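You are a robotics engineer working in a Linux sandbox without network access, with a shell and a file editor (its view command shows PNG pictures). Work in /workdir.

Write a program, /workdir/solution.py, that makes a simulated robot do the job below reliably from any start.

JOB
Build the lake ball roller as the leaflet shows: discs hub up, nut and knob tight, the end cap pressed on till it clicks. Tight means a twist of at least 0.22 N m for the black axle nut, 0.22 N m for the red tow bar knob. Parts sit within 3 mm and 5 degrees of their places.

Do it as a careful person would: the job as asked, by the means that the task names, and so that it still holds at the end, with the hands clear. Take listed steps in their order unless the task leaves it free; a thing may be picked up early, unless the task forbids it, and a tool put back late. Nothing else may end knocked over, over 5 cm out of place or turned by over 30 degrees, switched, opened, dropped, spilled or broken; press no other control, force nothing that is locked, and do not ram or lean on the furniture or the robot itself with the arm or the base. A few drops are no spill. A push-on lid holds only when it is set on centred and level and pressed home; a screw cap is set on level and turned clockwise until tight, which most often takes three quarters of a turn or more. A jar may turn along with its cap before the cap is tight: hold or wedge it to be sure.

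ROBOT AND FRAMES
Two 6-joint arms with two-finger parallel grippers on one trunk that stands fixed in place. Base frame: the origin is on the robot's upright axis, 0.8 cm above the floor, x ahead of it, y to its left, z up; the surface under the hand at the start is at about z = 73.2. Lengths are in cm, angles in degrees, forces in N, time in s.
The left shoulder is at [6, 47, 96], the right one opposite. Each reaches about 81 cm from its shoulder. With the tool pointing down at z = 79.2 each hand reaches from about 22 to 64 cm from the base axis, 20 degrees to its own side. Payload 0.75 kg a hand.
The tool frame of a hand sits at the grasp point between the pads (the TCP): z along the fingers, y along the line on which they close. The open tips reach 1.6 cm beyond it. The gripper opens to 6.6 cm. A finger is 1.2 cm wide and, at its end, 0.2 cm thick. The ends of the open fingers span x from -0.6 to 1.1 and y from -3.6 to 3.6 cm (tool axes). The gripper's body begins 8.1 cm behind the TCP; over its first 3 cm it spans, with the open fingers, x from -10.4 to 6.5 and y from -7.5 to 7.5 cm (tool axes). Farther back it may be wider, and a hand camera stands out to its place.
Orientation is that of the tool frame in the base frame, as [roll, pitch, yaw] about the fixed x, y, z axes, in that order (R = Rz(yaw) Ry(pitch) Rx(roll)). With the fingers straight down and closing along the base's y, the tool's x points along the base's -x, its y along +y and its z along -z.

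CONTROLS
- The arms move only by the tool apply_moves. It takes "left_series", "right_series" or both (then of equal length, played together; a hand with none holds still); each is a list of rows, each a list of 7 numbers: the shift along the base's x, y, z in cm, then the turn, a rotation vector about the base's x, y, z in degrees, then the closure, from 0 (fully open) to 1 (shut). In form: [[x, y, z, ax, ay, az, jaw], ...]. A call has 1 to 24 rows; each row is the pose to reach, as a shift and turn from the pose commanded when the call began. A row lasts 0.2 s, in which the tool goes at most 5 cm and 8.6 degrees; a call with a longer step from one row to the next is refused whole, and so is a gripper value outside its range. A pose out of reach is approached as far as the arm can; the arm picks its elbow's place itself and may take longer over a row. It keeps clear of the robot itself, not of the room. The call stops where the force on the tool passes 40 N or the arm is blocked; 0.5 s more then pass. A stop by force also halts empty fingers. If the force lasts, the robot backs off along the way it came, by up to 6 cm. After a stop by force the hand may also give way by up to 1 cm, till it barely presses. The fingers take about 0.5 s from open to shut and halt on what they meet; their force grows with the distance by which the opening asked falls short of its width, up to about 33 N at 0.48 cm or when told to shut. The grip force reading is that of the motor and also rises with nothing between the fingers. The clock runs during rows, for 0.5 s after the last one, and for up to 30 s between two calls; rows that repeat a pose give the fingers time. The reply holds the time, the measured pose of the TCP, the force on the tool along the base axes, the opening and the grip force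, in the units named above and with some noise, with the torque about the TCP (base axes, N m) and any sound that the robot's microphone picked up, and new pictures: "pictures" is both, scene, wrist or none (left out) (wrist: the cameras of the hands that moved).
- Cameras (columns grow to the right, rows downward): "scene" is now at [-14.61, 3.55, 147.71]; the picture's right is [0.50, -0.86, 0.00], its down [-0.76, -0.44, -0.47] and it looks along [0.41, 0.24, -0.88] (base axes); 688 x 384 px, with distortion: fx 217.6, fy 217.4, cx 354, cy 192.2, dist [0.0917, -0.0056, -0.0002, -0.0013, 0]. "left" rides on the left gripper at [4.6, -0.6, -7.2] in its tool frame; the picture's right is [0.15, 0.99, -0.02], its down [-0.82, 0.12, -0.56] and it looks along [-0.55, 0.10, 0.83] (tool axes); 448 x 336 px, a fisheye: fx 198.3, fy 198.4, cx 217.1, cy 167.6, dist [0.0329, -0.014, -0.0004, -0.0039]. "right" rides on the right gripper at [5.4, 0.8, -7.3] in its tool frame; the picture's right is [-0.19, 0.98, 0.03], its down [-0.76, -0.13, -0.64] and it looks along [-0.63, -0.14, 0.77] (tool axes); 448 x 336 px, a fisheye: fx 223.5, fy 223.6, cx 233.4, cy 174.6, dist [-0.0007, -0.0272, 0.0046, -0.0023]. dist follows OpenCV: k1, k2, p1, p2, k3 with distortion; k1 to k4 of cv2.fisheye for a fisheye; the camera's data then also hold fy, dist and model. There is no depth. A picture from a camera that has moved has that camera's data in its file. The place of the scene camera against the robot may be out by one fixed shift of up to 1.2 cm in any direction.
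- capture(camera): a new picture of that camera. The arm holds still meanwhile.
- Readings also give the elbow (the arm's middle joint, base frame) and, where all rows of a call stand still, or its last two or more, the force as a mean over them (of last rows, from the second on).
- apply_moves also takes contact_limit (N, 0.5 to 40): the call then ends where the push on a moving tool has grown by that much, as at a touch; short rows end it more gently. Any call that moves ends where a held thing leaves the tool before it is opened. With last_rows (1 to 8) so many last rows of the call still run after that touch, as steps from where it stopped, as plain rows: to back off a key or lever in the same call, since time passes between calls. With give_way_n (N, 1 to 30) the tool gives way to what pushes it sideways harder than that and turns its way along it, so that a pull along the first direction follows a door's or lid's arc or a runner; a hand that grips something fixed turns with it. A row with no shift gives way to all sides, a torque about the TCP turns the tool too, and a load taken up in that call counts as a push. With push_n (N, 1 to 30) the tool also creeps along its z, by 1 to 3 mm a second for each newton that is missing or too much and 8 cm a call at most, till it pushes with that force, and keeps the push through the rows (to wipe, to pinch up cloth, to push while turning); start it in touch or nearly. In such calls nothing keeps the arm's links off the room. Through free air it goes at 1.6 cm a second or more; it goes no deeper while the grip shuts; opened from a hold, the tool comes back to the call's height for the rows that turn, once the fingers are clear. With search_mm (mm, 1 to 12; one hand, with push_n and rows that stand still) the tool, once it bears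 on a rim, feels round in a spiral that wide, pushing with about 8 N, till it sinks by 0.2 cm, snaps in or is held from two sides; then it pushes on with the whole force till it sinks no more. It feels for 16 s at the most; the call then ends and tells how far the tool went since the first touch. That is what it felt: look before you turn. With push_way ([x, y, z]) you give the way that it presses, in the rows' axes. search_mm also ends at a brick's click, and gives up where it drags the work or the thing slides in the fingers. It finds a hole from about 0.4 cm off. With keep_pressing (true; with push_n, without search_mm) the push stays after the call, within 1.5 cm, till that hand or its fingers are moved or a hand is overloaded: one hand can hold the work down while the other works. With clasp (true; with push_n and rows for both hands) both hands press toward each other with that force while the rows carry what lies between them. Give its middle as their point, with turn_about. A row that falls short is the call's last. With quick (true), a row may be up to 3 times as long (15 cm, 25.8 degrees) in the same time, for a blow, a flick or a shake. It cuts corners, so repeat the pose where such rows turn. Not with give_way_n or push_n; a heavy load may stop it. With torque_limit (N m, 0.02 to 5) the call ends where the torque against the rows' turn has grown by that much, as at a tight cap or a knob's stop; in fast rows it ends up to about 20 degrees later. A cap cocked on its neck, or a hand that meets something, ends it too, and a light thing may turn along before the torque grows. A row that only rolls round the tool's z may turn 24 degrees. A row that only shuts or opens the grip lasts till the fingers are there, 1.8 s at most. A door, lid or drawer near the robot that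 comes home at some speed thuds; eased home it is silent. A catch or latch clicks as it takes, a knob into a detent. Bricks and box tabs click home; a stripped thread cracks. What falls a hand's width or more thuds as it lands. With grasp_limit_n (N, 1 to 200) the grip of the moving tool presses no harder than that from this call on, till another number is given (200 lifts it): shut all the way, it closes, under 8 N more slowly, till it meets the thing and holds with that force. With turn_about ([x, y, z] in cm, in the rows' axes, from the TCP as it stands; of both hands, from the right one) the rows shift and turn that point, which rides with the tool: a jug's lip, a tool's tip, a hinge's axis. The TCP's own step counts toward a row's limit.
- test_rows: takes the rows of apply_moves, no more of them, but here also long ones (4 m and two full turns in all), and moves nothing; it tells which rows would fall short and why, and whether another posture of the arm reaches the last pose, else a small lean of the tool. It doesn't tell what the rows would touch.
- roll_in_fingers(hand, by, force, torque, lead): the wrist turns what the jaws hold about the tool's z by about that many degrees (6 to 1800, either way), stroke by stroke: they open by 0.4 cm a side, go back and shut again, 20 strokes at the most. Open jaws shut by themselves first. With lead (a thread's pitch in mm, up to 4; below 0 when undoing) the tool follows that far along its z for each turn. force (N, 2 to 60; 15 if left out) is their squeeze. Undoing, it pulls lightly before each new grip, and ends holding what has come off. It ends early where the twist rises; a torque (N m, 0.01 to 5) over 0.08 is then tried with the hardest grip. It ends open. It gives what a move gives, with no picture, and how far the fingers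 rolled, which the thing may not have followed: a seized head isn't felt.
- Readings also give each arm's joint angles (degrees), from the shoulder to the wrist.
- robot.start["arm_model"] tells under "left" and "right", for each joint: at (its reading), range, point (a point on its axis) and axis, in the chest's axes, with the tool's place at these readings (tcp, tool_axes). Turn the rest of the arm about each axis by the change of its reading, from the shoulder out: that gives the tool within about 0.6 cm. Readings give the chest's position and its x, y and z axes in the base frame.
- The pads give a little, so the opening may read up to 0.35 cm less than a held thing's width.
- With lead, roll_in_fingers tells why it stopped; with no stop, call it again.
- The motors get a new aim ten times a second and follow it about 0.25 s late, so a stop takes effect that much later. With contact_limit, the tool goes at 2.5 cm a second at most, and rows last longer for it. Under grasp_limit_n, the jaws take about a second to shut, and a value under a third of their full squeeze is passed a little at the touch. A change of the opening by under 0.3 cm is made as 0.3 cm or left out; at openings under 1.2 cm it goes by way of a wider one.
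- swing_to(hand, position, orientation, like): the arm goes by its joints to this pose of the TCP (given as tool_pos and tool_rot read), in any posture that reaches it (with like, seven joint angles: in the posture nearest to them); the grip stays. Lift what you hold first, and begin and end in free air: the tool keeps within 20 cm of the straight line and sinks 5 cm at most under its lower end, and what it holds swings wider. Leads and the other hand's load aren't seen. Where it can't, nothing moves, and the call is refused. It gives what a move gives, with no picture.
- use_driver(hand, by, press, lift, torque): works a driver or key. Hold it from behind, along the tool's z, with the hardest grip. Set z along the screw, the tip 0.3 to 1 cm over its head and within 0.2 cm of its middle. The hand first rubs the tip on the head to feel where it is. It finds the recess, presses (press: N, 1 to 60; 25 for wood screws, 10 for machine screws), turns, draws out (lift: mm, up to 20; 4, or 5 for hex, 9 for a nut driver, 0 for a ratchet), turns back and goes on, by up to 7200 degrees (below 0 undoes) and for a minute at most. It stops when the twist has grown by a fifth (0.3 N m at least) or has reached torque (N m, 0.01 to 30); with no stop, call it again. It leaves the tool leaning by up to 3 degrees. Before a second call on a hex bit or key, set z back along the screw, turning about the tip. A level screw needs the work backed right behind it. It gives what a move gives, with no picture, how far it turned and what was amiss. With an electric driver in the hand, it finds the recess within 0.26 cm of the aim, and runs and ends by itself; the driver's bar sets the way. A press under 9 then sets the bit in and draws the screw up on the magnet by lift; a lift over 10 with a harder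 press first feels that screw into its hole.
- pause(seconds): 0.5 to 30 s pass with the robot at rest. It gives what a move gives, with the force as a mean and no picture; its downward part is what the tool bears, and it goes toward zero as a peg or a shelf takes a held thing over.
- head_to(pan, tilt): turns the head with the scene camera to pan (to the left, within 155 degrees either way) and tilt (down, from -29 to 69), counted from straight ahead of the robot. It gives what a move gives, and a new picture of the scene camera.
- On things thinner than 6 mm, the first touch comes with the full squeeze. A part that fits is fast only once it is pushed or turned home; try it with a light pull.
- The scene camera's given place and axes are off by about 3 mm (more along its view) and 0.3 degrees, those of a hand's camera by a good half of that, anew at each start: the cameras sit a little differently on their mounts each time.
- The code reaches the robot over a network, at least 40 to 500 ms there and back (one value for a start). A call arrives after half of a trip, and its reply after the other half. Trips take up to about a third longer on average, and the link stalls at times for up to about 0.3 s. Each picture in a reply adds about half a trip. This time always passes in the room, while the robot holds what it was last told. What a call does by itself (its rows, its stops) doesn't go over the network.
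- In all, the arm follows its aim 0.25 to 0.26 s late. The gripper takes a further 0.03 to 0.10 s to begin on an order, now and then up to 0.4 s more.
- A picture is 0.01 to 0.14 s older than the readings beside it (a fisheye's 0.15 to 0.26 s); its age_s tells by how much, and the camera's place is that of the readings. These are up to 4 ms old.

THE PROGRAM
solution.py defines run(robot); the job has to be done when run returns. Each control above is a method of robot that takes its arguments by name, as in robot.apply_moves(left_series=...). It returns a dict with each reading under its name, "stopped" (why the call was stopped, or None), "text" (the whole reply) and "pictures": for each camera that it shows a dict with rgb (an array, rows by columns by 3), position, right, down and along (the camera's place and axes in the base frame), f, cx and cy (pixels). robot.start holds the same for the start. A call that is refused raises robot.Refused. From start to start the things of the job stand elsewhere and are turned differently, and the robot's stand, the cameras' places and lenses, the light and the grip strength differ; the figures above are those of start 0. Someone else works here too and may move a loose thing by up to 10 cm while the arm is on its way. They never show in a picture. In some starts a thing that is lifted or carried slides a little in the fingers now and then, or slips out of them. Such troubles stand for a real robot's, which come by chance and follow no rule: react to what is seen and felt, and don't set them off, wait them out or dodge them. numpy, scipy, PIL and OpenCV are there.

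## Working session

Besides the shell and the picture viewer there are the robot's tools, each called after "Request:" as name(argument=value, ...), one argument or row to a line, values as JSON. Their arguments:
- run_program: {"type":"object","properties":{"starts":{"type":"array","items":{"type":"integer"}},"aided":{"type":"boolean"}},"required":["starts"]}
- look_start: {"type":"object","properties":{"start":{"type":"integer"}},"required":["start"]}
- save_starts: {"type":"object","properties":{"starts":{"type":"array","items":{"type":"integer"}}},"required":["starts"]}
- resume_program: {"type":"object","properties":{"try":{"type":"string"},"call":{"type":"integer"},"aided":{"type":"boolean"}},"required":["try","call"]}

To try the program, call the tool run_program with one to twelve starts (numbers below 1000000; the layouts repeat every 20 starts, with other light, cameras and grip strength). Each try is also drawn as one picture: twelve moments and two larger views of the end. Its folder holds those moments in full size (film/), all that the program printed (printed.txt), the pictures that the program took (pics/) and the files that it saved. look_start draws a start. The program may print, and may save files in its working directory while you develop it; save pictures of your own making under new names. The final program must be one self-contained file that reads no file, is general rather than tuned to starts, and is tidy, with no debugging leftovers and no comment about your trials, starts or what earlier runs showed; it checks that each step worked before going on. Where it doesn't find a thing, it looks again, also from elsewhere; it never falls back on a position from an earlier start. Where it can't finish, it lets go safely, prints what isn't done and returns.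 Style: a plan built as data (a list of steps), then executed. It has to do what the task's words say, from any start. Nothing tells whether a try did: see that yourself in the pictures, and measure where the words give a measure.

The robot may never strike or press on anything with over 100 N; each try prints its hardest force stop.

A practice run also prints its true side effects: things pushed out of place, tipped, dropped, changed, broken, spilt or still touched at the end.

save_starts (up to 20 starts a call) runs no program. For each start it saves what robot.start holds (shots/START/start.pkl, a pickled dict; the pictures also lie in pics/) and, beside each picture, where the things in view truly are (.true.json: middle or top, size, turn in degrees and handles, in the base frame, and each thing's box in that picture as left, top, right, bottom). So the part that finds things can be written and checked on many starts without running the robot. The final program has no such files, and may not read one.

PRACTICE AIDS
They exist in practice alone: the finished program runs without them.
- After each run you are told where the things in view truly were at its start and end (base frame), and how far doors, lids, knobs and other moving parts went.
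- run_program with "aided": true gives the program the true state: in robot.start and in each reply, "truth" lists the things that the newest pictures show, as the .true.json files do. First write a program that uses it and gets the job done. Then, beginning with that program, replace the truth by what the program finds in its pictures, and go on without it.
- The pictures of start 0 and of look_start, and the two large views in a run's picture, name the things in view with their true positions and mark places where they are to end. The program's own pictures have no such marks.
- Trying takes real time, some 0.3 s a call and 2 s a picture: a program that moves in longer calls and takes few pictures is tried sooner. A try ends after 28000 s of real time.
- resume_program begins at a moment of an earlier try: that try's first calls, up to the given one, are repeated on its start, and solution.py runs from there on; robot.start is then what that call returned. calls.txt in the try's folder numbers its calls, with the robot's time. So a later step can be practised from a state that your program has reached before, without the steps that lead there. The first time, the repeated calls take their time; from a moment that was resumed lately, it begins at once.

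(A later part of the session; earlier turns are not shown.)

```bash
cd /workdir && cat src/a_geometry.py src/b_vision.py
```

```text
from dataclasses import dataclass, field

import cv2
import numpy as np
from scipy.ndimage import map_coordinates
from scipy.sparse.csgraph import dijkstra
from scipy.spatial.transform import Rotation

# ---------------------------------------------------------------------------------------------
# Geometry (cm and degrees; a pose is a 4 x 4 matrix)
# ---------------------------------------------------------------------------------------------

UP = np.array([0.0, 0.0, 1.0])
DEG = np.pi / 180


def rot_y(angle):
    c, s = np.cos(angle * DEG), np.sin(angle * DEG)
    return np.array([[c, 0, s], [0, 1, 0], [-s, 0, c]])


def rot_z(angle):
    c, s = np.cos(angle * DEG), np.sin(angle * DEG)
    return np.array([[c, -s, 0], [s, c, 0], [0, 0, 1]])


def rot(vector):
    return cv2.Rodrigues(np.asarray(vector, float) * DEG)[0]


def rot_vector(matrix):
    return Rotation.from_matrix(matrix).as_rotvec(degrees=True)


def pose_of(position, axes=np.eye(3)):
    pose = np.eye(4)
    pose[:3, :3], pose[:3, 3] = axes, position
    return pose


def shifted(pose, shift):
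    return pose_of(pose[:3, 3] + shift, pose[:3, :3])


def turned(pose, vector, about):
    turn = rot(vector)
    return pose_of(about - turn @ about, turn) @ pose


def carry(pose, points):
    return np.asarray(points, float) @ pose[:3, :3].T + pose[:3, 3]


def unit(vectors):
    return vectors / (np.linalg.norm(vectors, axis=-1, keepdims=True) + 1e-12)


def wrap(angle, period=360):
    return (angle + period / 2) % period - period / 2


def heading(vector):
    return np.arctan2(vector[1], vector[0]) / DEG


def gap(a, b):
    """Distance in plan view."""
    return float(np.hypot(a[0] - b[0], a[1] - b[1]))


def leaning(azimuth, lean):
    """Tool axes with the fingers leaning from straight down toward an azimuth, camera on top."""
    return rot_z(azimuth) @ rot_y(180 - lean) @ rot_z(180)


def ring(radius, z, count=36):
    angles = np.arange(count) * 2 * np.pi / count
    return np.c_[radius * np.cos(angles), radius * np.sin(angles), np.full(count, float(z))]


def block(length, width, *heights):
    return np.array([[x * length / 2, y * width / 2, z] for z in heights for x in (-1, 1) for y in (-1, 1)])


class Arm:
    """Kinematics of one arm, as its motors read it and as the cameras show it to be."""

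    UPPER, FORE, TOOL, KINK = 30.594, 30.0, 20.0, 11.2
    LOW = np.array([-170, -95, 26, -168, 14, -170])
    HIGH = np.array([170, 69, 165, 168, 122, 170])
    # Spread of the unknown errors: joint offsets, sag per N m, tool shift and turn, base shift and turn.
    SPREAD = np.r_[[1.2] * 6, 0.4, 0.5, 1.0, 1.0, [0.35] * 3, 1.5, 1.5, 3.0, [0.5] * 3, [0.3] * 3]

    def __init__(self, name, shoulder):
        self.name, self.shoulder = name, np.asarray(shoulder, float)
        self.sense = -np.sign(self.shoulder[1])
        self.error = np.zeros(len(self.SPREAD))

    def chain(self, q):
        """Elbow, wrist, tool pose and joint axes at the joint angles q."""
        base = rot_z(self.sense * q[0])
        fore = base @ rot_y(q[1] + q[2])
        roll = fore @ rot_z(self.sense * q[3])
        tool = roll @ rot_y(q[4]) @ rot_z(self.sense * q[5])
        elbow = self.shoulder + base @ rot_y(q[1] + self.KINK)[:, 2] * self.UPPER
        wrist = elbow + fore[:, 2] * self.FORE
        axes = np.array([self.sense * UP, base[:, 1], base[:, 1], self.sense * fore[:, 2], roll[:, 1],
                         self.sense * tool[:, 2]])
        return elbow, wrist, pose_of(wrist + tool[:, 2] * self.TOOL, tool), axes

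    def read_pose(self, q):
        return self.chain(q)[2]

    def read_joints(self, pose):
        """Joint angles that read as this pose; the arm is stretched where it is out of reach."""
        way = pose[:3, 3] - pose[:3, 2] * self.TOOL - self.shoulder
        bend = np.arccos(np.clip((way @ way - self.UPPER ** 2 - self.FORE ** 2) / (2 * self.UPPER * self.FORE), -1, 1))
        upper = np.arctan2(np.hypot(*way[:2]), way[2]) \
            - np.arctan2(self.FORE * np.sin(bend), self.UPPER + self.FORE * np.cos(bend))
        m = (rot_z(heading(way)) @ rot_y((upper + bend) / DEG)).T @ pose[:3, :3]
        return np.array([self.sense * heading(way), upper / DEG - self.KINK, bend / DEG + self.KINK,
                         self.sense * heading(m[:, 2]), np.arccos(np.clip(m[2, 2], -1, 1)) / DEG,
                         self.sense * heading([-m[2, 0], m[2, 1]])])

    def levers(self, q):
        """Jacobian of the tool (cm and degrees a degree) and the weight's torque on each joint (N m)."""
        elbow, wrist, tool, axes = self.chain(q)
        joints = np.array([self.shoulder, self.shoulder, elbow, wrist, wrist, wrist])
        masses = np.array([(self.shoulder + elbow) / 2, (elbow + wrist) / 2, wrist + tool[:3, :3] @ [-0.8, 0, 7]])
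        borne = np.array([[.8, .8, .9], [.8, .8, .9], [0, .8, .9], [0, 0, .9], [0, 0, .9], [0, 0, .9]])
        arms = borne @ masses - borne.sum(1)[:, None] * joints
        torque = 0.0981 * (arms[:, 0] * axes[:, 1] - arms[:, 1] * axes[:, 0])
        return np.vstack([np.cross(axes, tool[:3, 3] - joints).T * DEG, axes.T]), torque

    def true_pose(self, q, torque=None):
        e = self.error
        torque = self.levers(q)[1] if torque is None else torque
        tool = self.read_pose(q + e[:6] + np.r_[0, e[6:10], 0] * torque) @ pose_of(e[10:13], rot(e[13:16]))
        turn = rot(e[19:])
        return pose_of(self.shoulder + e[16:19] - turn @ self.shoulder, turn) @ tool

    def sensitivity(self, q):
        """How the true pose shifts and turns with each of the errors."""
        jacobian, torque = self.levers(q)
        tool, none, eye = self.read_pose(q), np.zeros((3, 3)), np.eye(3)
        swing = np.cross(eye, tool[:3, 3] - self.shoulder).T * DEG
        return np.hstack([jacobian, (jacobian * torque)[:, 1:5],
                          np.block([[tool[:3, :3], none, eye, swing], [none, tool[:3, :3], none, eye]])])

    def joints(self, pose, spare=0.0):
        """Joint readings at which the tool truly has this pose, or None where it cannot."""
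        aim = pose
        for _ in range(3):
            q = self.read_joints(aim)
            if q[2] < self.KINK + 1:
                return None
            aim = aim @ np.linalg.inv(self.true_pose(q)) @ pose
        q = self.read_joints(aim)
        return q if np.all((q > self.LOW + spare) & (q < self.HIGH - spare)) else None


# ---------------------------------------------------------------------------------------------
# Vision: outlines of known shapes are fitted to the pictures
# ---------------------------------------------------------------------------------------------

@dataclass(frozen=True, eq=False)
class Kind:
    """A kind of thing, standing upright with the middle of its foot at the origin."""
    name: str
    colour: str
    count: int
    radius: float
    height: float
    body: np.ndarray            # corners of the convex piece that shows in its colour
    face: tuple = ()            # contours that show from close above
    span: float = 0.0           # width at which the fingers take it
    grip: float = 0.0           # height of the fingertips on it
    period: float = 0.0         # turn that brings it onto itself, where it is not round
    rest: float = 0.0           # height of the stand that it starts on

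    @property
    def middle(self):
        return np.array([0, 0, self.body[:, 2].mean()])


def drum(radius, *heights):
    return np.vstack([ring(radius, z) for z in heights])


def washer(outer, inner, z):
    return ring(outer, z, 48), ring(inner, z, 32)


def star(z):
    """Six rounded lobes, one of them along y."""
    lobes = 1.42 + 0.33 * np.sin(np.arange(72) * np.pi / 12) ** 2
    return ring(1, z, 72) * np.c_[lobes, lobes, np.ones(72)]


ROD_SPAN = 9.3
DISC = dict(radius=5.5, height=1.7, body=drum(5.5, 0.05, 0.4), face=washer(1.6, 0.65, 1.7), span=3.2, grip=0.6)
STAR = dict(radius=1.75, height=2.1, body=np.vstack([star(0.9), star(1.9)]), span=3.25, grip=0.7, period=60)
BAR_FACE = (*(ring(0.45, 0.8, 24) + [x, 0, 0] for x in (-ROD_SPAN / 2, ROD_SPAN / 2)),
            np.vstack([np.linspace(a, b, 12)[1:-1] for a, b in block(15.2, 4, 0.8)[[[0, 1], [1, 3], [3, 2], [2, 0]]]]))

ORANGE = Kind('orange disc', 'warm', 2, **DISC)
GREEN = Kind('green disc', 'green', 3, **DISC)
BUSH = Kind('white bush', 'white', 2, 1.4, 1.2, drum(1.4, 1.2), washer(1.4, 0.63, 1.2), 2.8, 0.2)
SPACER = Kind('black spacer', 'black', 4, 1.2, 2.6, drum(1.17, 0, 2.6), washer(1.2, 0.68, 2.6), 2.4, 0.7)
BOBBIN = Kind('yellow bobbin', 'yellow', 1, 1.7, 2.4, drum(1.7, 0, 2.4), washer(1.7, 0.65, 2.4), 3.4, 0.2)
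SLEEVE = Kind('grey sleeve', 'grey', 2, 1.0, 9.55, drum(0.97, 0.1, 9.45), washer(1.0, 0.68, 9.55), 2.0, 6.0, rest=1.0)
BAR = Kind('side bar', 'white', 1, 7.9, 0.8, block(15.2, 4, 0.8), BAR_FACE, 4.0, 0.05, period=180, rest=1.5)
NUT = Kind('black axle nut', 'black', 1, face=(star(2.0), ring(0.35, 2.1, 20)), **STAR)
KNOB = Kind('red tow bar knob', 'warm', 1, face=(star(2.0),), **STAR)
CAP = Kind('blue end cap', 'blue', 1, 0.8, 1.5, drum(0.8, 0, 1.3), (ring(0.8, 1.2), ring(0.5, 1.5, 24)), 1.6, 0.3)
CLAMP = Kind('clamp', 'blue', 2, 2.2, 1.6, block(3.7, 2.7, 0, 1.43), period=180)
KINDS = (ORANGE, GREEN, BUSH, SPACER, BOBBIN, SLEEVE, BAR, NUT, KNOB, CAP, CLAMP)


@dataclass
class Sighting:
    kind: Kind
    pose: np.ndarray
    scale: float                # apparent size over the known one
    support: float              # share of the outline that lies on an edge
    pixel: np.ndarray
    rim: np.ndarray = None      # its outline in the picture
    quality: float = 0.0


class View:
    """One picture: its lens, its place and its colours."""

    def __init__(self, picture, arm=None, q=None):
        self.rgb = np.asarray(picture['rgb'])
        self.size = np.array(self.rgb.shape[1::-1])
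        self.focal = np.array([picture['f'], picture['fy']])
        self.centre = np.array([picture['cx'], picture['cy']])
        self.dist, self.fisheye = np.array(picture['dist'], float), picture['model'] == 'fisheye'
        axes = np.array([picture['right'], picture['down'], picture['along']], float).T
        self.given = self.pose = pose_of(picture['position'], Rotation.from_matrix(axes).as_matrix())
        self.arm, self.q = arm, q
        self.sightings, self.colours, self.image, self.wood = [], {}, None, None
        if arm:
            self.mount = np.linalg.inv(arm.read_pose(q)) @ self.given
            self.torque, self.sensitivity = arm.levers(q)[1], arm.sensitivity(q)
            self.pose = arm.true_pose(q) @ self.mount

    @property
    def eye(self):
        return self.pose[:3, 3]

    @property
    def tool(self):
        return self.pose @ np.linalg.inv(self.mount)

    def project(self, points):
        c, k = (np.asarray(points, float) - self.eye) @ self.pose[:3, :3], self.dist
        if self.fisheye:
            r = np.hypot(c[..., :1], c[..., 1:2]) + 1e-12
            t = np.minimum(np.arctan2(r, c[..., 2:]), 1.5)
            flat = c[..., :2] / r * t * np.polyval([*k[3::-1], 1], t * t)
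        else:
            n = c[..., :2] / np.maximum(c[..., 2:], 1e-3)
            r2 = np.minimum((n * n).sum(-1, keepdims=True), 5)
            flat = n * (1 + r2 * (k[0] + r2 * (k[1] + r2 * k[4])) + 2 * n @ k[3:1:-1, None]) + r2 * k[3:1:-1]
        return flat * self.focal + self.centre

    def rays(self, pixels):
        pixels = np.asarray(pixels, float)
        flat = (pixels.reshape(-1, 2) - self.centre) / self.focal
        if self.fisheye:
            r = np.linalg.norm(flat, axis=1, keepdims=True)
            t = np.minimum(r, 1.5)
            for _ in range(8):
                t = np.minimum(r / np.polyval([*self.dist[3::-1], 1], t * t), 1.5)
            ways = np.c_[unit(flat) * np.sin(t), np.cos(t)]
        else:
            flat = cv2.undistortPointsIter(flat[:, None], np.eye(3), self.dist, None, None, (3, 40, 1e-8))
            ways = unit(np.c_[flat[:, 0], np.ones(len(flat))])
        return (ways @ self.pose[:3, :3].T).reshape(*pixels.shape[:-1], 3)

    def on_level(self, pixels, z):
        ways = self.rays(pixels)
        return self.eye + ways * ((z - self.eye[2]) / np.minimum(ways[..., 2:], -1e-3))

    def inside(self, pixels, border=2):
        return np.all((pixels >= border) & (pixels <= self.size - 1 - border), axis=-1)

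    def sample(self, image, pixels):
        at = [pixels[..., 1], pixels[..., 0]]
        if image.ndim == 2:
            return map_coordinates(image.astype('f4'), at, order=1, mode='nearest')
        return np.stack([map_coordinates(image[..., i], at, order=1, mode='nearest') for i in range(3)], -1)

    def sort_colours(self, table):
        """Sorts the pixels by colour, measured against that of the table's wood."""
        self.image = cv2.GaussianBlur(self.rgb.astype('f4'), (0, 0), 0.6)
        logs = np.log(cv2.GaussianBlur(self.rgb.astype('f4'), (0, 0), 0.8) + 12)
        tone = np.dstack([logs[..., 0] - logs[..., 1], logs[..., 2] - logs[..., 1], logs @ np.float32([.3, .6, .1])])
        spots = self.project(np.stack(np.meshgrid(np.arange(24, 70.), np.arange(-35, 70.), [table]), -1).reshape(-1, 3))
        tones = self.sample(tone, spots[self.inside(spots)])
        tones = tones[(tones[:, 0] - tones[:, 1] > 0.15) & (abs(tones[:, 0] - 0.2) < 0.3) & (tones[:, 2] > 4.2)]
        wood = np.median(tones, 0) if len(tones) > 20 else np.array([0.2, -0.3, 5.0])
        red, blue, light = np.moveaxis(tone, 2, 0)
        redder, bluer, lighter = np.moveaxis(tone - wood, 2, 0)
        paler = (bluer - redder) / (wood[0] - wood[1])
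        self.wood = (abs(redder) < 0.14) & (abs(bluer) < 0.25) & (lighter > -0.9) & (paler < 0.45)
        share = self.wood.astype('f4')
        lighter = lighter - cv2.blur(share * lighter.astype('f4'), (61, 61)) / (cv2.blur(share, (61, 61)) + 0.05)
        self.wood &= lighter > -0.5
        self.tone, self.woodtone = tone, wood
        self.wood_rgb = np.median(self.image[self.wood], 0) if self.wood.any() else np.full(3, 128.0)
        neutral = (blue - red < 0.3) & (red > -0.28)
        self.colours = {
            'green': [(red < -0.3) & (blue < 0.0) & (lighter > -1.2)],
            'blue': [(blue - red > level) & (blue > -0.15) & (lighter > -1.1) & (lighter < 0) for level in (0.15, 0.35)],
            'warm': [(redder > level) & (lighter > -1.1) for level in (0.14, 0.3)],
            'yellow': [(bluer < level) & (redder < 0.12) & (red > -0.2) & (lighter > -0.6) for level in (-0.12, -0.3, -0.6)],
            'black': [(lighter < level) & (red > -0.3) & (redder < 0.25) for level in (-0.35, -0.55, -0.85)],
            'white': [(paler > 0.5) & neutral & (lighter > level) for level in (-0.15, 0.12)],
            'grey': [(paler > level) & neutral & (lighter < 0.2) & (lighter > -1.0) for level in (0.35, 0.6)],
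        }

    def outline(self, corners, step=2.5):
        """Points around the silhouette of a convex body, with their outward normals in the picture."""
        ways = corners - self.eye
        along = unit(ways.mean(0))
        across = unit(np.cross(along, self.pose[:3, 1]))
        flat = ways @ np.c_[across, np.cross(along, across)] / np.maximum(ways @ along, 0.1)[:, None]
        hull = corners[cv2.convexHull(flat.astype('f4') * 1000, returnPoints=False)[:, 0]]
        hull = np.vstack([hull, hull[:1]])
        run = np.r_[0, np.cumsum(np.linalg.norm(np.diff(self.project(hull), axis=0), axis=1))]
        count = int(np.clip(run[-1] / step, 20, 90))
        marks = (np.arange(count) + 0.5) * run[-1] / count
        points, before, after = (np.stack([np.interp((marks + d) % run[-1], run, hull[:, i]) for i in range(3)], 1)
                                 for d in (0, -0.7, 0.7))
        normals = unit(self.project(after) - self.project(before))[:, ::-1] * [1, -1]
        outward = ((self.project(points) - self.project(corners.mean(0))) * normals).sum()
        return points, normals * np.sign(outward)

    def edges(self, pixels, normals, reach, colour=None):
        """Nearest strong edge along each normal: its offset and strength. Given a colour, only steps out of it."""
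        steps = np.arange(-reach - 1, reach + 1.01, 0.25)
        lines = pixels[:, None] + steps[:, None] * normals[:, None]
        values = self.sample(self.image, lines)
        jumps = np.linalg.norm(values[:, 6:] - values[:, :-6], axis=2)
        if colour is not None:
            unlike = np.linalg.norm(values - colour, axis=2)
            jumps = np.where(unlike[:, 6:] > unlike[:, :-6], jumps, 0)
        steps, rows = steps[3:-3], np.arange(len(pixels))
        peaks = np.pad((jumps[:, 1:-1] >= jumps[:, 2:]) & (jumps[:, 1:-1] > jumps[:, :-2]), ((0, 0), (1, 1)))
        best = np.clip((jumps * peaks * np.exp(-0.5 * (steps / reach) ** 2)).argmax(1), 1, len(steps) - 2)
        low, top, high = (jumps[rows, best + i] for i in (-1, 0, 1))
        offsets = steps[best] + 0.25 * np.clip((low - high) / (2 * (low - 2 * top + high) - 1e-9), -1, 1)
        return offsets, top * peaks[rows, best] * self.inside(pixels)

    def fit(self, kind, pose, colour, reaches=(3, 2, 1.5)):
        """Shifts, turns and scales a thing until its outline lies on the picture's edges."""
        pose, scale = pose.copy(), 1.0
        for reach in reaches:
            middle = carry(pose, kind.middle)
            points, normals = self.outline(middle + scale * (carry(pose, kind.body) - middle))
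            pixels = self.project(points)
            offsets, strength = self.edges(pixels, normals, reach, colour)
            arms = points - middle
            moves = [np.eye(3)[0], np.eye(3)[1], arms, np.cross(UP, arms) * bool(kind.period)]
            slopes = np.stack([((self.project(points + 1e-3 * m) - pixels) * normals).sum(1) * 1e3 for m in moves], 1)
            change = robust_fit(slopes, offsets, strength > 7, np.array([0.1, 0.1, 5, 3]))
            pose = pose_of(pose[:3, 3] + [*change[:2], 0], rot_z(change[3] / DEG) @ pose[:3, :3])
            scale *= 1 + change[2]
        tolerance = 0.6 + 0.02 * np.ptp(pixels, axis=0).min()
        sharp = strength > max(7, 0.12 * np.linalg.norm(self.wood_rgb - colour))
        support = np.mean(sharp & (abs(slopes @ change - offsets) < tolerance))
        return Sighting(kind, pose, scale, support, self.project(carry(pose, kind.middle)))

    def seek_face(self, face, pose, reach, rises=(0.0,), turns=(0.0,)):
        """Of the poses within reach of this one, that at which a face's contours lie best on edges."""
        slopes = [cv2.Sobel(np.sqrt(self.image), cv2.CV_32F, *order) for order in ((1, 0), (0, 1))]
        tensor = np.dstack([(slopes[i] * slopes[j]).sum(2) for i, j in ((0, 0), (0, 1), (1, 1))])
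        best = -1, pose
        for start in (shifted(pose @ pose_of(0, rot_z(turn)), rise * pose[:3, 2]) for rise in rises for turn in turns):
            points, pixels, normals = self.trace(face, start)
            middle = points.mean(0)
            per_cm = np.stack([self.project(middle + 0.5 * way) - self.project(middle - 0.5 * way) for way in start[:3, :2].T])
            count = int(reach * np.linalg.norm(per_cm, axis=1).max() / 1.3)
            shifts = np.mgrid[-count:count + 1, -count:count + 1].reshape(2, -1).T * reach / max(count, 1)
            shifts = shifts[np.hypot(*shifts.T) <= reach]
            at = np.clip(np.rint(pixels + (shifts @ per_cm)[:, None]).astype(int), 0, self.size - 1)
            local = tensor[at[..., 1], at[..., 0]]
            across = np.einsum('spk,pk->sp', local, np.c_[normals[:, 0] ** 2, 2 * normals.prod(1), normals[:, 1] ** 2])
            score = (np.tanh(np.sqrt(abs(across)) / 5) * (2 * across / (local[..., 0] + local[..., 2] + 0.3) - 1)).mean(1)
            if score.max() > best[0]:
                best = score.max(), shifted(start, start[:3, :2] @ shifts[score.argmax()])
        return best[1]

    def trace(self, face, pose):
        """Points of closed contours, their pixels and their normals in the picture."""
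        points = carry(pose, np.vstack(face))
        along = np.vstack([np.roll(contour, -1, 0) - np.roll(contour, 1, 0) for contour in face]) @ pose[:3, :3].T
        pixels = self.project(points)
        return points, pixels, unit(self.project(points + 0.01 * along) - pixels)[:, ::-1] * [1, -1]

    def fit_face(self, face, pose, rise=0.0, turn=0.0):
        """Fits contours to the edges; they may rise and turn by about so much. Gives the pose and its support."""
        moved = np.zeros(4)
        stiffness = np.array([0.1, 0.1, 2 / (rise ** 2 + 1e-6), 2 / ((turn * DEG) ** 2 + 1e-6)])
        for reach in (3, 2, 1.5, 1.5):
            points, pixels, normals = self.trace(face, pose)
            offsets, strength = self.edges(pixels, normals, reach)
            moves = [*pose[:3, :3].T, np.cross(pose[:3, 2], points - pose[:3, 3])]
            slopes = np.stack([((self.project(points + 1e-3 * m) - pixels) * normals).sum(1) * 1e3 for m in moves], 1)
            change = robust_fit(slopes, offsets + slopes @ moved, strength > 4, stiffness) - moved
            moved += change
            pose = pose @ pose_of(change[:3], rot_z(change[3] / DEG))
        return pose, np.mean((strength > 4) & (abs(slopes @ change - offsets) < 0.9))

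    def confirm(self, kind, pose, reach=3.0):
        """Fits a thing from a first guess; None unless shape, size and colour agree and it stands on wood."""
        rim = self.project(self.outline(carry(pose, kind.body))[0])
        if self.inside(rim).mean() < 0.6:
            return None
        within = inward(rim)
        owned = self.sample(self.colours[kind.colour][0], within) > 0.5
        if owned.mean() < 0.3:
            return None
        colour = np.median(self.sample(self.image, within[owned]), 0)
        starts = [pose @ pose_of(0, rot_z(turn)) for turn in ((0, 20, 40) if kind.period == 60 else (0,))]
        sighting = max((self.fit(kind, start, colour, (reach, reach, 2, 1.5)) for start in starts), key=lambda s: s.support)
        points, normals = self.outline(carry(sighting.pose, kind.body))
        rim = self.project(points)
        span = np.sqrt(cv2.contourArea(rim.astype('f4')))
        if sighting.support < 0.6 or abs(np.log(sighting.scale)) > 0.07 + 1.2 / span:
            return None
        around = rim + normals * (2.5 + 0.04 * span)
        shares = np.array([[self.sample(mask, at).mean() for at in (inward(rim), around)] for mask in self.colours[kind.colour]])
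        wood = self.sample(self.wood, around).mean()
        sighting.rim = rim.astype('f4')
        sighting.quality = sighting.support + np.mean(shares @ [0.5, -1]) + 0.5 * wood - 2 * abs(np.log(sighting.scale)) - 1
        stands_out = np.any((shares[:, 0] > 0.6) & (shares[:, 1] < 0.3))
        return sighting if stands_out and wood > 0.4 and sighting.quality > 0 else None

    def blobs(self, colour, least=6):
        for mask in self.colours[colour]:
            count, labels, stats, _ = cv2.connectedComponentsWithStats(mask.astype('u1'), connectivity=4)
            for label, (left, top, width, height, area) in enumerate(stats):
                if label and area >= least:
                    yield np.argwhere(labels[top:top + height, left:left + width] == label)[:, ::-1] + [left, top]

    def guess(self, blob, body, level):
        """Pose of an upright body whose foot is at this level and which fills the blob, and its size in pixels."""
        middle = body.mean(0)
        foot = self.on_level(blob.mean(0), level + middle[2]) - middle
        if not (15 < foot[0] < 85 and -55 < foot[1] < 95) or gap(foot, self.eye) > 1.7 * (self.eye[2] - level):
            return None
        yaw = 90
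        if np.ptp(body[:, 0]) > 2 * np.ptp(body[:, 1]):
            spots = self.on_level(blob[::1 + len(blob) // 300], level + middle[2])
            yaw = heading(np.linalg.eigh(np.cov(spots[:, :2].T))[1][:, 1])
        pose = pose_of(foot, rot_z(yaw))
        shape = cv2.moments(self.project(self.outline(carry(pose, body))[0]).astype('f4'))
        if not 0.3 * shape['m00'] < len(blob) < 2 * shape['m00']:
            return None
        centre = np.array([shape['m10'], shape['m01']]) / shape['m00']
        return shifted(pose, foot + middle - self.on_level(centre, level + middle[2])), np.sqrt(shape['m00'])

    def find(self, kinds, table, expected=()):
        """Things of these kinds that stand upright on the table; expected ones are (kind, pose)."""
        found = list(filter(None, (self.confirm(kind, pose, 2.5) for kind, pose in expected)))
        clues = [(kind, kind.colour, kind.body) for kind in kinds]
        clues += [(SLEEVE, 'black', SLEEVE.face[1])] * (SLEEVE in kinds)
        blobs = {colour: list(self.blobs(colour)) for colour in {clue[1] for clue in clues}}
        for kind, colour, body in clues:
            for pose, span in filter(None, (self.guess(blob, body, table + kind.rest) for blob in blobs[colour])):
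                if not any(s.kind is kind and gap(s.pose[:, 3], pose[:, 3]) < 0.5 * kind.radius and s.quality > 0.5 for s in found):
                    found += filter(None, [self.confirm(kind, pose, max(2.0, 0.12 * span))])
        kept = []
        for sighting in sorted(found, key=lambda s: -s.quality - 0.1 * np.log(cv2.contourArea(s.rim))):
            if not any(overlap(sighting, other) for other in kept):
                kept.append(sighting)
        return kept


def overlap(a, b):
    shared = cv2.intersectConvexConvex(cv2.convexHull(a.rim), cv2.convexHull(b.rim))[0]
    return shared > 0.45 * min(cv2.contourArea(a.rim), cv2.contourArea(b.rim))


def inward(rim):
    return np.vstack([rim + (rim.mean(0) - rim) * share for share in (0.2, 0.35)])


def robust_fit(slopes, values, usable, stiffness, spread=0.5):
    """Least squares that gives little weight to outliers."""
    weights = usable * 1.0
    for share in (3, 2, 1, 1):
        weighted = slopes.T * weights
        result = np.linalg.solve(weighted @ slopes + np.diag(stiffness), weighted @ values)
        weights = usable / (1 + ((slopes @ result - values) / (spread * share)) ** 2)
    return result
```

```bash
cd /workdir && cat src/c_map.py src/d_plan.py
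```

```text
# ---------------------------------------------------------------------------------------------
# The map: where things stand, adjusted together with the errors of the arms and cameras
# ---------------------------------------------------------------------------------------------

@dataclass(eq=False)
class Thing:
    kind: Kind
    place: np.ndarray           # x and y of its foot
    yaw: float
    rest: float                 # height of its foot over the table
    there: bool = True
    credit: float = 0.0         # summed quality of its sightings
    misses: int = 0
    nearest: float = 1e3        # distance of the closest sighting


CLAMP_SPAN = 23.3


class Map:
    SCENE_SPREAD = np.array([0.7, 0.7, 0.7, 0.3, 0.3, 0.3])
    VIEW_SPREAD = np.array([0.07, 0.07, 0.07, 0.15, 0.15, 0.15])
    TABLE = 74.0

    def __init__(self, arms):
        self.arms, self.views, self.things = arms, [], []
        self.table, self.scene_error = self.TABLE, np.zeros(6)

    def pose(self, thing):
        return pose_of([*thing.place, self.table + thing.rest], rot_z(thing.yaw))

    def middle(self, thing):
        return np.array([*thing.place, self.table + thing.rest + thing.kind.middle[2]])

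    def place_view(self, view):
        if view.arm:
            view.pose = view.arm.true_pose(view.q, view.torque) @ view.mount
        else:
            view.pose = pose_of(view.given[:3, 3] + self.scene_error[:3], rot(self.scene_error[3:]) @ view.given[:3, :3])

    def present(self, kind):
        """The things of a kind that are believed to be on the table, the surest first."""
        things = [t for t in self.things if t.there and t.kind is kind]
        return sorted(things, key=lambda t: t.misses - t.credit)

    def add(self, view, work=()):
        """Takes a picture into the map, but for what is seen within the blocks of the work."""
        self.place_view(view)
        view.sort_colours(self.table)
        settled = sum(v.arm is view.arm and len(v.sightings) > 3 for v in self.views) >= 3
        self.views.append(view)
        if view.arm and not settled:
            self.anchor(view)
        expected = [(t.kind, self.pose(t)) for t in self.things if t.there and self.faces(view, t)]
        sightings = [s for s in view.find(KINDS, self.table, expected) if not self.on_frame(s.kind, s.pose[:2, 3])]
        if work:
            sightings = [s for s in sightings if distances(np.linspace(carry(s.pose, s.kind.middle), view.eye, 60), work).min() > 0]
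        shown = self.match(view, sightings, 1.2 if settled else 2.0, True)
        self.adjust()
        for thing, sighting in shown.items():
            thing.credit, thing.misses = thing.credit + sighting.quality, 0
            distance = np.linalg.norm(self.middle(thing) - view.eye)
            if distance < 1.2 * thing.nearest:
                thing.yaw, thing.nearest = heading(sighting.pose[:, 0]), distance
        for thing in self.things:
            if thing.there and thing not in shown and self.faces(view, thing) and self.shows_bare(view, thing):
                thing.misses += 1
                thing.there = thing.misses < min(2, thing.credit)
            thing.there = thing.there and not self.on_frame(thing.kind, thing.place)
        return shown

    def anchor(self, view):
        """Ties a picture from a barely known arm to the things that cannot be mistaken."""
        for kinds, gate in (((ORANGE, GREEN, KNOB, BOBBIN, BAR), 6.0), (KINDS, 2.5)):
            self.match(view, view.find(kinds, self.table), gate, False)
            self.adjust()

    def match(self, view, sightings, gate, extend):
        shown = {}
        for sighting in sorted(sightings, key=lambda s: -s.quality):
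            known = [t for t in self.present(sighting.kind) if t not in shown]
            thing = min(known, key=lambda t: gap(t.place, sighting.pose[:, 3]), default=None)
            if thing is None or gap(thing.place, sighting.pose[:, 3]) > gate:
                if not extend:
                    continue
                thing = Thing(sighting.kind, sighting.pose[:2, 3].copy(), heading(sighting.pose[:, 0]), sighting.kind.rest)
                self.things.append(thing)
            shown[thing] = sighting
        view.sightings = [[thing, sighting.pixel, 1.0] for thing, sighting in shown.items()]
        return shown

    def shows_bare(self, view, thing):
        """Whether the picture shows plain wood where the thing should be."""
        middle = self.middle(thing)
        pixels = view.project(middle + 0.6 * (carry(self.pose(thing), thing.kind.body) - middle))
        return view.inside(pixels).all() and view.sample(view.wood, pixels).mean() > 0.85

    def faces(self, view, thing):
        middle = self.middle(thing)
        return gap(middle, view.eye) < 1.5 * (view.eye[2] - self.table) and view.inside(view.project(middle))

    def frame(self):
        """Pose of the clamped frame, x pointing from the tow bar to the axle; None until it is found."""
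        clamps = self.present(CLAMP)
        pairs = [(a, b) for a in clamps for b in clamps if a.place[1] > b.place[1] and abs(gap(a.place, b.place) - CLAMP_SPAN) < 1.2]
        if not pairs:
            return None
        a, b = max(pairs, key=lambda pair: min(t.credit for t in pair))
        return pose_of([*(a.place + b.place) / 2, self.table], rot_z(heading(a.place - b.place)))

    def on_frame(self, kind, place):
        frame = self.frame()
        if frame is None or kind is CLAMP:
            return False
        along, across = (place - frame[:2, 3]) @ frame[:2, :2]
        return abs(along) < CLAMP_SPAN / 2 + 2 and abs(across) < 1.8

    def adjust(self, rounds=3):
        """Bundle adjustment of the arms' errors, the scene camera, the table's height and the things' places."""
        size = len(Arm.SPREAD)
        first = {arm: i * size for i, arm in enumerate(self.arms)}
        scene = len(self.arms) * size
        table = scene + 6
        column = {thing: table + 1 + 2 * i for i, thing in enumerate(self.things)}
        stiffness = np.r_[np.tile(Arm.SPREAD, len(self.arms)), self.SCENE_SPREAD, 1.0, [50.0] * (2 * len(column))] ** -2.0
        for _ in range(rounds):
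            state = np.r_[(*(arm.error for arm in self.arms), self.scene_error, self.table - self.TABLE, [0] * (2 * len(column)))]
            normal, pull = np.diag(stiffness), -stiffness * state
            for view in self.views:
                if not view.sightings:
                    continue
                points = np.array([self.middle(thing) for thing, _, _ in view.sightings])
                pixels = view.project(points)
                miss = (np.array([pixel for _, pixel, _ in view.sightings]) - pixels).ravel()
                slopes = np.stack([view.project(points + 1e-3 * way) - pixels for way in np.eye(3)], 2) * 1e3
                arms = points - (view.tool[:3, 3] if view.arm else view.eye)
                by_pose = np.concatenate([-slopes, np.cross(slopes, arms[:, None]) * DEG], 2).reshape(-1, 6)
                rows = np.zeros((len(miss), len(state)))
                if view.arm:
                    rows[:, first[view.arm]:first[view.arm] + size] = by_pose @ view.sensitivity
                else:
                    rows[:, scene:table] = by_pose
                rows[:, table] = slopes[:, :, 2].ravel()
                for i, (thing, _, _) in enumerate(view.sightings):
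                    rows[2 * i:2 * i + 2, column[thing]:column[thing] + 2] = slopes[i, :, :2]
                blur = 0.3 ** 2 + (0.04 * np.linalg.norm(slopes, axis=(1, 2))) ** 2
                noise = np.repeat(blur / [weight for _, _, weight in view.sightings], 2)
                trust = np.linalg.inv(np.diag(noise) + by_pose * self.VIEW_SPREAD ** 2 @ by_pose.T)
                normal += rows.T @ trust @ rows
                pull += rows.T @ trust @ miss
                view.last = rows, trust, miss, noise, blur
            change = np.linalg.solve(normal, pull)
            for arm in self.arms:
                arm.error += change[first[arm]:first[arm] + size]
            self.scene_error += change[scene:table]
            self.table += change[table]
            for thing, at in column.items():
                thing.place = thing.place + change[at:at + 2]
            for view in self.views:
                self.place_view(view)
                if view.sightings:
                    rows, trust, miss, noise, blur = view.last
                    left = (noise * (trust @ (miss - rows @ change))).reshape(-1, 2)
                    for entry, error in zip(view.sightings, (left ** 2).sum(1) / blur):
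                        entry[2] = 1 / (1 + error / 5)


# ---------------------------------------------------------------------------------------------
# Keeping clear: the hand and arm as points, the room as upright blocks
# ---------------------------------------------------------------------------------------------

def lattice(xs, ys, zs, step=1.6):
    axes = [np.linspace(a, b, 1 + int(np.ceil((b - a) / step))) for a, b in (xs, ys, zs)]
    points = np.stack(np.meshgrid(*axes), -1).reshape(-1, 3)
    return points[np.any((points == points.min(0)) | (points == points.max(0)), axis=1)]


EFFORT = np.array([0.9, 0.9, 0.65, 0.35, 0.4, 0.25])     # cm that a degree of each joint moves the hand
FINGER_TIP = np.array([-0.1, 0, 1.6])
HAND_BODY = np.vstack([lattice((-3.3, 3.6), (-7.7, 7.7), (-10.2, -7.7)),       # rail
                       lattice((-11.5, -3.3), (-2.6, 2.6), (-14, -9.6)),       # bracket
                       lattice((3.6, 7.2), (-2.8, 2.8), (-10.5, -7.2))])       # camera


def hand_points(width):
    """The hand's surface in its tool frame, fingers first."""
    sections = [(z, *(np.interp(-z, [-1.6, 4.8, 7.7], v) for v in ([-0.1, -2.7, -3.3], [1, 3.2, 3.6], [0.2, 2.8, 3.2])))
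                for z in (1.6, 0.6, -0.5, -1.8, -3.2, -4.8, -6.3)]
    fingers = [(x, side * (width / 2 + y), z) for z, back, front, thick in sections for side in (-1, 1)
               for x in (back, (back + front) / 2, front) for y in (0, thick)]
    return np.vstack([fingers, HAND_BODY])


def post(place, radius, top, yaw=0.0, length=0.0, width=0.0):
    """An upright block with rounded corners."""
    return [place[0], place[1], np.cos(yaw * DEG), np.sin(yaw * DEG), length / 2, width / 2, radius, top]


def distances(points, posts):
    """Distance of each point from the nearest block."""
    x, y, cos, sin, length, width, radius, top = np.asarray(posts).T
    dx, dy = points[:, :1] - x, points[:, 1:2] - y
    flat = np.hypot(np.maximum(abs(dx * cos + dy * sin) - length, 0), np.maximum(abs(dy * cos - dx * sin) - width, 0)) - radius
    above = points[:, 2:] - top
    return np.where((flat > 0) & (above > 0), np.hypot(flat, above), np.maximum(flat, above)).min(1)


class Space:
    """The room as one arm finds it, with its fingers at some width and perhaps a load in them."""

    LINKS = np.r_[[4.5] * 6, [4.0] * 12, [3.8] * 4]

    def __init__(self, arm, posts, table, width, load=()):
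        self.arm, self.posts, self.table = arm, np.array(posts), table
        self.points = np.vstack([hand_points(width), np.reshape(load, (-1, 3))])
        self.may_touch = np.r_[:24, len(self.points) - len(load):len(self.points)]

    def clearance(self, q, reaching=False):
        """Room left at these joint angles. When reaching, the fingertips and the load may be at the table."""
        tool = self.arm.true_pose(q)
        elbow, wrist = self.arm.chain(q + self.arm.error[:6])[:2]
        links = np.vstack([np.linspace((self.arm.shoulder + elbow) / 2, elbow, 6), np.linspace(elbow, wrist, 12),
                           carry(tool, np.outer([-19, -17, -15, -13], UP))])
        points = carry(tool, self.points)
        heights = points[:, 2] - self.table
        if reaching:
            heights[self.may_touch] = np.inf
        return min(heights.min(), distances(points, self.posts).min(), (distances(links, self.posts) - self.LINKS).min())

    def passable(self, a, b, least):
        steps = 2 + int(effort(a, b) / 1.8)
        order = sorted(np.linspace(0, 1, steps), key=lambda t: abs(t - 0.5) % 0.25)
        return all(self.clearance(q) >= least(q) for q in (a + (b - a) * t for t in order))

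    def detours(self, q):
        """Postures with the wrist drawn up and in from that of q."""
        wrist, tool = self.arm.chain(q)[1:3]
        out = wrist - self.arm.shoulder
        reach = np.hypot(*out[:2])
        for height in {max(wrist[2], z) for z in (wrist[2] + 6, wrist[2] + 14, 122, 130, 138)}:
            for radius in {reach, max(reach - 7, 22), max(reach - 15, 22), 26}:
                yield self.arm.read_joints(shifted(tool, [*out[:2] * (radius / reach - 1), height - wrist[2]]))

    def route(self, start, goal):
        """Corners of a short way between two postures that keeps clear; None if there is none."""
        ends = [(q, self.clearance(q) - 0.3) for q in (start, goal)]
        nodes, chance = [start, goal, *self.detours(start), *self.detours(goal)], np.random.default_rng(0)
        for margin, growth, extra in ((2.5, 0.06, 0), (2.0, 0.03, 80), (1.0, 0.01, 80), (0.5, 0.0, 160)):
            def least(q):
                return min(margin, *(room + growth * effort(q, end) for end, room in ends))

            spread = chance.uniform(2, 22, (extra, 1)) / EFFORT
            nodes += list(np.resize([start, goal], (extra, 6)) + spread * chance.normal(0, 0.5, (extra, 6)))
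            usable = nodes[:2] + [q for q in nodes[2:] if np.all((q > Arm.LOW) & (q < Arm.HIGH)) and self.clearance(q) >= least(q)]
            way = self.shortest(np.array(usable), least)
            if way:
                return way
        return None

    def shortest(self, nodes, least):
        """The cheapest chain of clear, straight moves from the first posture to the second."""
        cost, clear = np.linalg.norm((nodes[:, None] - nodes) * EFFORT, axis=2) + 4, set()
        while True:
            length, before = dijkstra(cost, indices=0, return_predecessors=True)
            if np.isinf(length[1]):
                return None
            way = [1]
            while way[0]:
                way.insert(0, before[way[0]])
            moves = list(zip(way, way[1:]))
            for a, b in moves[-1:] + moves[:-1]:
                if (a, b) not in clear and not self.passable(nodes[a], nodes[b], least):
                    cost[a, b] = cost[b, a] = np.inf
                    break
                clear.add((a, b))
            else:
                return list(nodes[way])


def effort(a, b):
    """About how far the hand's points go from one posture to another."""
    return float(np.linalg.norm((a - b) * EFFORT))
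```

```bash
cd /workdir && cat src/e_hand.py src/g_plan.py logwrap.py mkres.py nt.sh
```

```text
# ---------------------------------------------------------------------------------------------
# Moving a hand
# ---------------------------------------------------------------------------------------------

class Trouble(Exception):
    """A step did not work."""


class Hand:
    """Drives one arm. Its joints trail their command by friction, which is learnt and made up for."""

    OPEN = 6.6
    TRAIL = np.array([0.16, 0.8, 0.5, 0.18, 0.25, 0.22])
    DROOP = np.array([0.0, 0.3, 0.4, 0.0, 0.0, 0.0])
    DROOP_PER_NM = np.array([0.0, 0.1, 0.0, 0.0, 0.0, 0.0])

    def __init__(self, robot, name):
        self.robot, self.name = robot, name
        self.arm = Arm(name, np.add(robot.start['chest position'], robot.start['arm_model'][name]['point'][1]))
        self.note(robot.start)
        self.aim, self.jaw, self.load = None, 0.0, None
        self.way = np.ones(6)
        self.learnt = {1: np.zeros(6), -1: np.zeros(6)}
        self.regain()

    def note(self, reply):
        self.reply = reply
        axes = Rotation.from_euler('xyz', reply[self.name + '_tool_rot'], degrees=True).as_matrix()
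        self.q = self.arm.read_joints(pose_of(reply[self.name + '_tool_pos'], axes))
        self.width = reply[self.name + '_width']

    @property
    def pose(self):
        return self.arm.true_pose(self.q)

    @property
    def azimuth(self):
        return heading(self.pose[:, 1]) + 90

    @property
    def twist(self):
        """Torque against a clockwise turn about the vertical: the mean of two ways to read it."""
        moment, along = np.array(self.reply[self.name + '_moment']), self.pose[:3, 2]
        return (moment[2] + moment @ along / along[2]) / 2

    @property
    def lag(self):
        return wrap(self.q - self.arm.read_joints(self.aim))

    def usual_lag(self, q, way):
        learnt = np.where(way > 0, self.learnt[1], self.learnt[-1])
        return self.DROOP + self.DROOP_PER_NM * self.arm.levers(q)[1] - way * self.TRAIL + learnt

    def send(self, aims, picture=False, **options):
        """Plays commanded poses, one a row. Returns why it stopped early, or None."""
        poses = [self.aim]
        for aim in aims:
            last = poses[-1]
            shift, turn = aim[:3, 3] - last[:3, 3], rot_vector(aim[:3, :3] @ last[:3, :3].T)
            parts = 1 + int(max(np.linalg.norm(shift) / 4.9, np.linalg.norm(turn) / 8.4))
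            poses += [pose_of(last[:3, 3] + shift * t, rot(turn * t) @ last[:3, :3]) for t in np.arange(1, parts + 1) / parts]
        poses = poses[1:]
        while poses:
            count = 1
            while count < min(24, len(poses)) and np.linalg.norm(rot_vector(poses[count][:3, :3] @ self.aim[:3, :3].T)) < 150:
                count += 1
            batch, poses = poses[:count], poses[count:]
            rows = [[*(p[:3, 3] - self.aim[:3, 3]), *rot_vector(p[:3, :3] @ self.aim[:3, :3].T), self.jaw] for p in batch]
            extra = {'pictures': 'wrist'} if picture and not poses else {}
            self.note(self.robot.apply_moves(**{self.name + '_series': np.array(rows).tolist()}, **options, **extra))
            self.aim = batch[-1]
            stopped = self.reply['stopped'] or next((line for line in self.reply if 'out of reach' in line), None)
            if stopped:
                note('STOP', stopped)
                if 'now the measured' in stopped:
                    self.aim = self.arm.read_pose(self.q)
                else:
                    self.regain()
                return stopped
        return None

    def regain(self):
        """Commands the pose that the tool has, after a call that left the command unknown."""
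        q = self.q
        self.aim = self.arm.read_pose(q)
        turn = Rotation.from_matrix(self.aim[:3, :3]).as_euler('xyz', degrees=True)
        self.note(self.robot.swing_to(hand=self.name, position=self.aim[:3, 3].tolist(), orientation=turn.tolist(),
                                      like=np.insert(q, 2, 0).tolist()))

    def follow(self, postures, keep=False, learn=True, hold=1, **options):
        """Goes through joint readings, one a row. With keep, joints that go on as before keep their present lag."""
        way, mark, last = self.way.copy(), self.q.copy(), self.q
        kept, actual = np.full(6, keep), self.lag - self.usual_lag(self.q, self.way)
        run, aims = np.zeros(6), []
        for q in postures:
            turned = (q - mark) * way < -0.12
            way[turned] *= -1
            mark = np.where(turned | ((q - mark) * way > 0), q, mark)
            run = np.where(turned, 0, run) + (q - last) * way
            kept &= ~turned
            aims.append(self.arm.read_pose(q - self.usual_lag(q, way) - kept * actual))
            last = q
        stopped = self.send(aims + aims[-1:] * hold, **options)
        self.way = way
        if learn and not stopped:
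            surprise = np.clip(self.lag - self.usual_lag(self.q, way), -0.8, 0.8) * (run > 1.0)
            for sign, learnt in self.learnt.items():
                learnt += 0.4 * surprise * (way == sign)
        return stopped

    def travel(self, goal, space, **options):
        """Goes to a posture by a way that keeps clear, slower where there is little room."""
        corners = space.route(self.q, goal)
        if corners is None:
            raise Trouble(f'the {self.name} arm finds no clear way')
        postures = []
        for a, b in zip(corners, corners[1:]):
            length = effort(a, b) + 1e-6
            marks = paces(length, lambda s: np.clip(1.6 * space.clearance(a + (b - a) * s / length), 1.0, 4.5), b is corners[-1])
            postures += [a + (b - a) * s / length for s in marks]
        stopped = self.follow(postures, **options)
        if stopped:
            raise Trouble(f'the {self.name} arm was stopped on its way: {stopped}')

    def line(self, start, end, pace=2.0, about=None):
        """Joint readings along the straight way of a point of the tool between two true poses."""
        about = np.zeros(3) if about is None else about
        a, b = carry(start, about), carry(end, about)
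        turn = rot_vector(end[:3, :3] @ start[:3, :3].T)
        length = max(np.linalg.norm(b - a), 0.3 * np.linalg.norm(turn), 1e-6)
        postures = []
        for share in paces(length, lambda s: pace, True) / length:
            axes = rot(turn * share) @ start[:3, :3]
            postures.append(self.arm.joints(pose_of(a + (b - a) * share - axes @ about, axes), -3))
        if any(q is None for q in postures):
            raise Trouble(f'the {self.name} arm cannot reach')
        return postures

    def slide(self, end, pace=2.0, start=None, **options):
        return self.follow(self.line(self.pose if start is None else start, end, pace), keep=True, **options)

    def sink(self, end, pace, **options):
        """Goes down to a pose along the vertical through it, and stops at a hard touch."""
        start = shifted(end, (self.pose[2, 3] - end[2, 3]) * UP)
        return self.slide(end, pace, start, learn=False, contact_limit=20, **options)

    def miss(self, pose, point):
        return carry(self.pose, point) - carry(pose, point)

    def settle(self, pose, point, tolerance, tries=4):
        """Brings a point of the tool to its place by a run-up from above, repeated until it is near enough."""
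        goal, higher = self.arm.joints(pose, -3), self.arm.joints(shifted(pose, 0.5 * UP), -6)
        if goal is None or higher is None:
            raise Trouble(f'the {self.name} arm cannot reach')
        way = np.where(abs(goal - higher) > 0.03, np.sign(goal - higher), self.way)
        run_up = np.clip((goal - higher) * 3, -3, 3) + way * [0.45, 0.3, 0.3, 0.7, 0.7, 0.7]
        back = self.arm.read_pose(goal - run_up - self.usual_lag(goal, -way))
        lag, offset = self.usual_lag(goal, way), np.zeros(3)
        forth = [self.arm.read_pose(goal - run_up * share - lag) for share in (0.7, 0.45, 0.25, 0.12, 0.04, 0, 0)]
        for attempt in range(tries):
            stopped = self.send([shifted(aim, offset) for aim in [back, back] + forth])
            if stopped:
                raise Trouble(f'the {self.name} arm was stopped: {stopped}')
            self.way = way.copy()
            miss = self.miss(pose, point)
            note('settle', attempt, miss, self.q - goal)
            if np.hypot(*miss[:2]) < tolerance and abs(miss[2]) < 0.1 + tolerance:
                break
            offset -= miss * (0.9 if attempt == 0 else 0.6)

    def grip(self, width, hold=3, **options):
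        self.jaw = float(np.clip(1 - width / self.OPEN, 0, 1))
        return self.send([self.aim] * hold, **options)

    def release(self, width):
        self.load = None
        self.grip(width)

    def view(self):
        """The picture of the last reply, or a new one."""
        if self.name not in (self.reply.get('pictures') or {}):
            self.send([self.aim], picture=True)
        return View(self.reply['pictures'][self.name], self.arm, self.q)


def paces(length, limit, gentle_end):
    """Marks along a way, with steps no longer than limit(mark), easing in and out."""
    marks, at = [], 0.0
    while at < length:
        at += min(limit(at), 0.8 + 1.2 * at, (0.08 if gentle_end else 1.5) + 0.5 * (length - at))
        marks.append(min(at, length))
    return np.array(marks)



# ---------------------------------------------------------------------------------------------
# The leaflet's steps
# ---------------------------------------------------------------------------------------------

PLAN = [
    (Job.survey,),
    *[(Job.thread, kind, 'axle') for kind in (BUSH, ORANGE, SPACER, GREEN, SPACER, GREEN, SPACER, GREEN, SPACER, ORANGE, BUSH)],
    *[(Job.thread, kind, 'tow bar') for kind in (SLEEVE, BOBBIN, SLEEVE)],
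    (Job.bridge, BAR, 'axle'),
]


def run(robot):
    Job(robot).carry_out(PLAN)

# ---- DEV ONLY ----
import pickle as _pk, traceback as _tb
LOG = []
class _Spy:
    def __init__(s, robot):
        s._r = robot; s.start = robot.start; s.Refused = robot.Refused; s.tag = ''
        LOG.append(dict(name='start', k={}, r=robot.start, tag=''))
    def __getattr__(s, name):
        f = getattr(s._r, name)
        def g(**k):
            r = f(**k); LOG.append(dict(name=name, k=k, r=r, tag=s.tag)); return r
        return g
NOTES = []
def note(*a):
    NOTES.append((len(LOG) - 1, ' '.join(np.array2string(x, precision=2, suppress_small=True) if isinstance(x, np.ndarray) else ('%.2f' % x if isinstance(x, float) else str(x)) for x in a)))
_run = run
def run(robot):
    try: _run(_Spy(robot))
    except Exception: note(_tb.format_exc()); print(_tb.format_exc()[-700:])
    finally:
        [_pk.dump(LOG[i:i + 120], open('log%02d.pkl' % (i // 120), 'wb')) for i in range(0, len(LOG), 120)]; open('notes.txt', 'w').write('\n'.join('%d %s' % n for n in NOTES) + '\n')
def _flat(job):
    M = job.map; ix = {t: i for i, t in enumerate(M.things)}
    views = [dict({k: v for k, v in w.__dict__.items() if k not in ('rgb','image','colours','wood','tone','last','arm','sightings')}, arm=w.arm and w.arm.name, sightings=[[ix[t], *r] for t, *r in w.sightings]) for w in M.views]
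    return dict(views=views, things=[dict(t.__dict__, kind=t.kind.name) for t in M.things], map={k: v for k, v in M.__dict__.items() if k not in ('arms','views','things')},
        hands={h.name: dict({k: v for k, v in h.__dict__.items() if k not in ('robot','arm','reply')}, error=h.arm.error, load=h.load and dict(h.load.__dict__, kind=h.load.kind.name)) for h in (job.left, job.right)},
        rods={n: dict(r.__dict__, stack=[(k.name, l) for k, l in r.stack]) for n, r in job.rods.items()},
        job={k: v for k, v in job.__dict__.items() if k not in ('robot','left','right','map','rods')})
def checkpoint(job, tag):
    job.robot.tag = tag; note('=====', tag); _pk.dump(_flat(job), open('state_%03d.pkl' % (len(LOG) - 1), 'wb'))
def restore(robot, d):
    K = {k.name: k for k in KINDS}; g = Hand.regain; Hand.regain = lambda s: None; job = Job(robot); Hand.regain = g; M = job.map
    for h in (job.left, job.right):
        x = dict(d['hands'][h.name]); h.arm.error = x.pop('error'); h.__dict__.update(x); h.load = x.get('load') and Load(**dict(x['load'], kind=K[x['load']['kind']]))
    M.__dict__.update(d['map']); M.things = [Thing(**dict(t, kind=K[t['kind']])) for t in d['things']]; job.__dict__.update(d['job'])
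    for x in d['views']:
        w = View.__new__(View); w.__dict__.update(x, arm=x['arm'] and getattr(job, x['arm']).arm, sightings=[[M.things[i], *r] for i, *r in x['sightings']]); M.views.append(w)
    for n, r in d['rods'].items(): job.rods[n].__dict__.update(r, stack=[(K[k], l) for k, l in r['stack']])
    return job
def tr(hand, name):
    t = [t for t in hand.reply.get('truth', []) if name in t['name']]
    return t and (t[0]['centre'], t[0]['yaw'], t[0]['tilt'], {k: v for k, v in t[0].items() if k not in ('name', 'centre', 'yaw', 'tilt', 'size', 'foot_top_z')} or '')
def extra(hand): return [l for l in hand.reply['text'].split('\n') if not l.startswith(('left_', 'right_', 'chest', 'head', 'time', 'left joints'))]
def ft(hand): return np.r_[hand.reply['left_force'], hand.reply['left_moment']]
# usage: mkres.py RUN START CALL [done] [extra.py]  -> solution.py that resumes from that checkpoint
import sys,base64,glob,zlib
run,st,call=map(int,sys.argv[1:4]); done=sys.argv[4] if len(sys.argv)>4 else '-'
src=''.join(open(f).read() for f in sorted(glob.glob('/workdir/src/[a-g]_*.py')))
b=base64.b64encode(zlib.compress(open(f'/workdir/runs/{run:03d}_start{st}/state_{call:03d}.pkl','rb').read())).decode()
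src+=f'''
def after(job): job.carry_out(PLAN)
{open(sys.argv[5]).read() if len(sys.argv)>5 else ''}
def run(robot):
    import base64, zlib
    job = restore(robot, _pk.loads(zlib.decompress(base64.b64decode('{b}'))))
    {'pass' if done=='-' else 'job.done = '+done}
    after(job)
'''
open('/workdir/solution.py','w').write(src+open('/workdir/logwrap.py').read())
# nt.sh RUN_DIR [grep pattern]: compact notes
grep -v '^ ' /workdir/runs/$1/notes.txt | sed '/settle/s/\] \[.*//' | grep -v 'settle [12]' | grep -E "${2:-.}" | tr -s ' ' | cut -c1-${3:-130}
```

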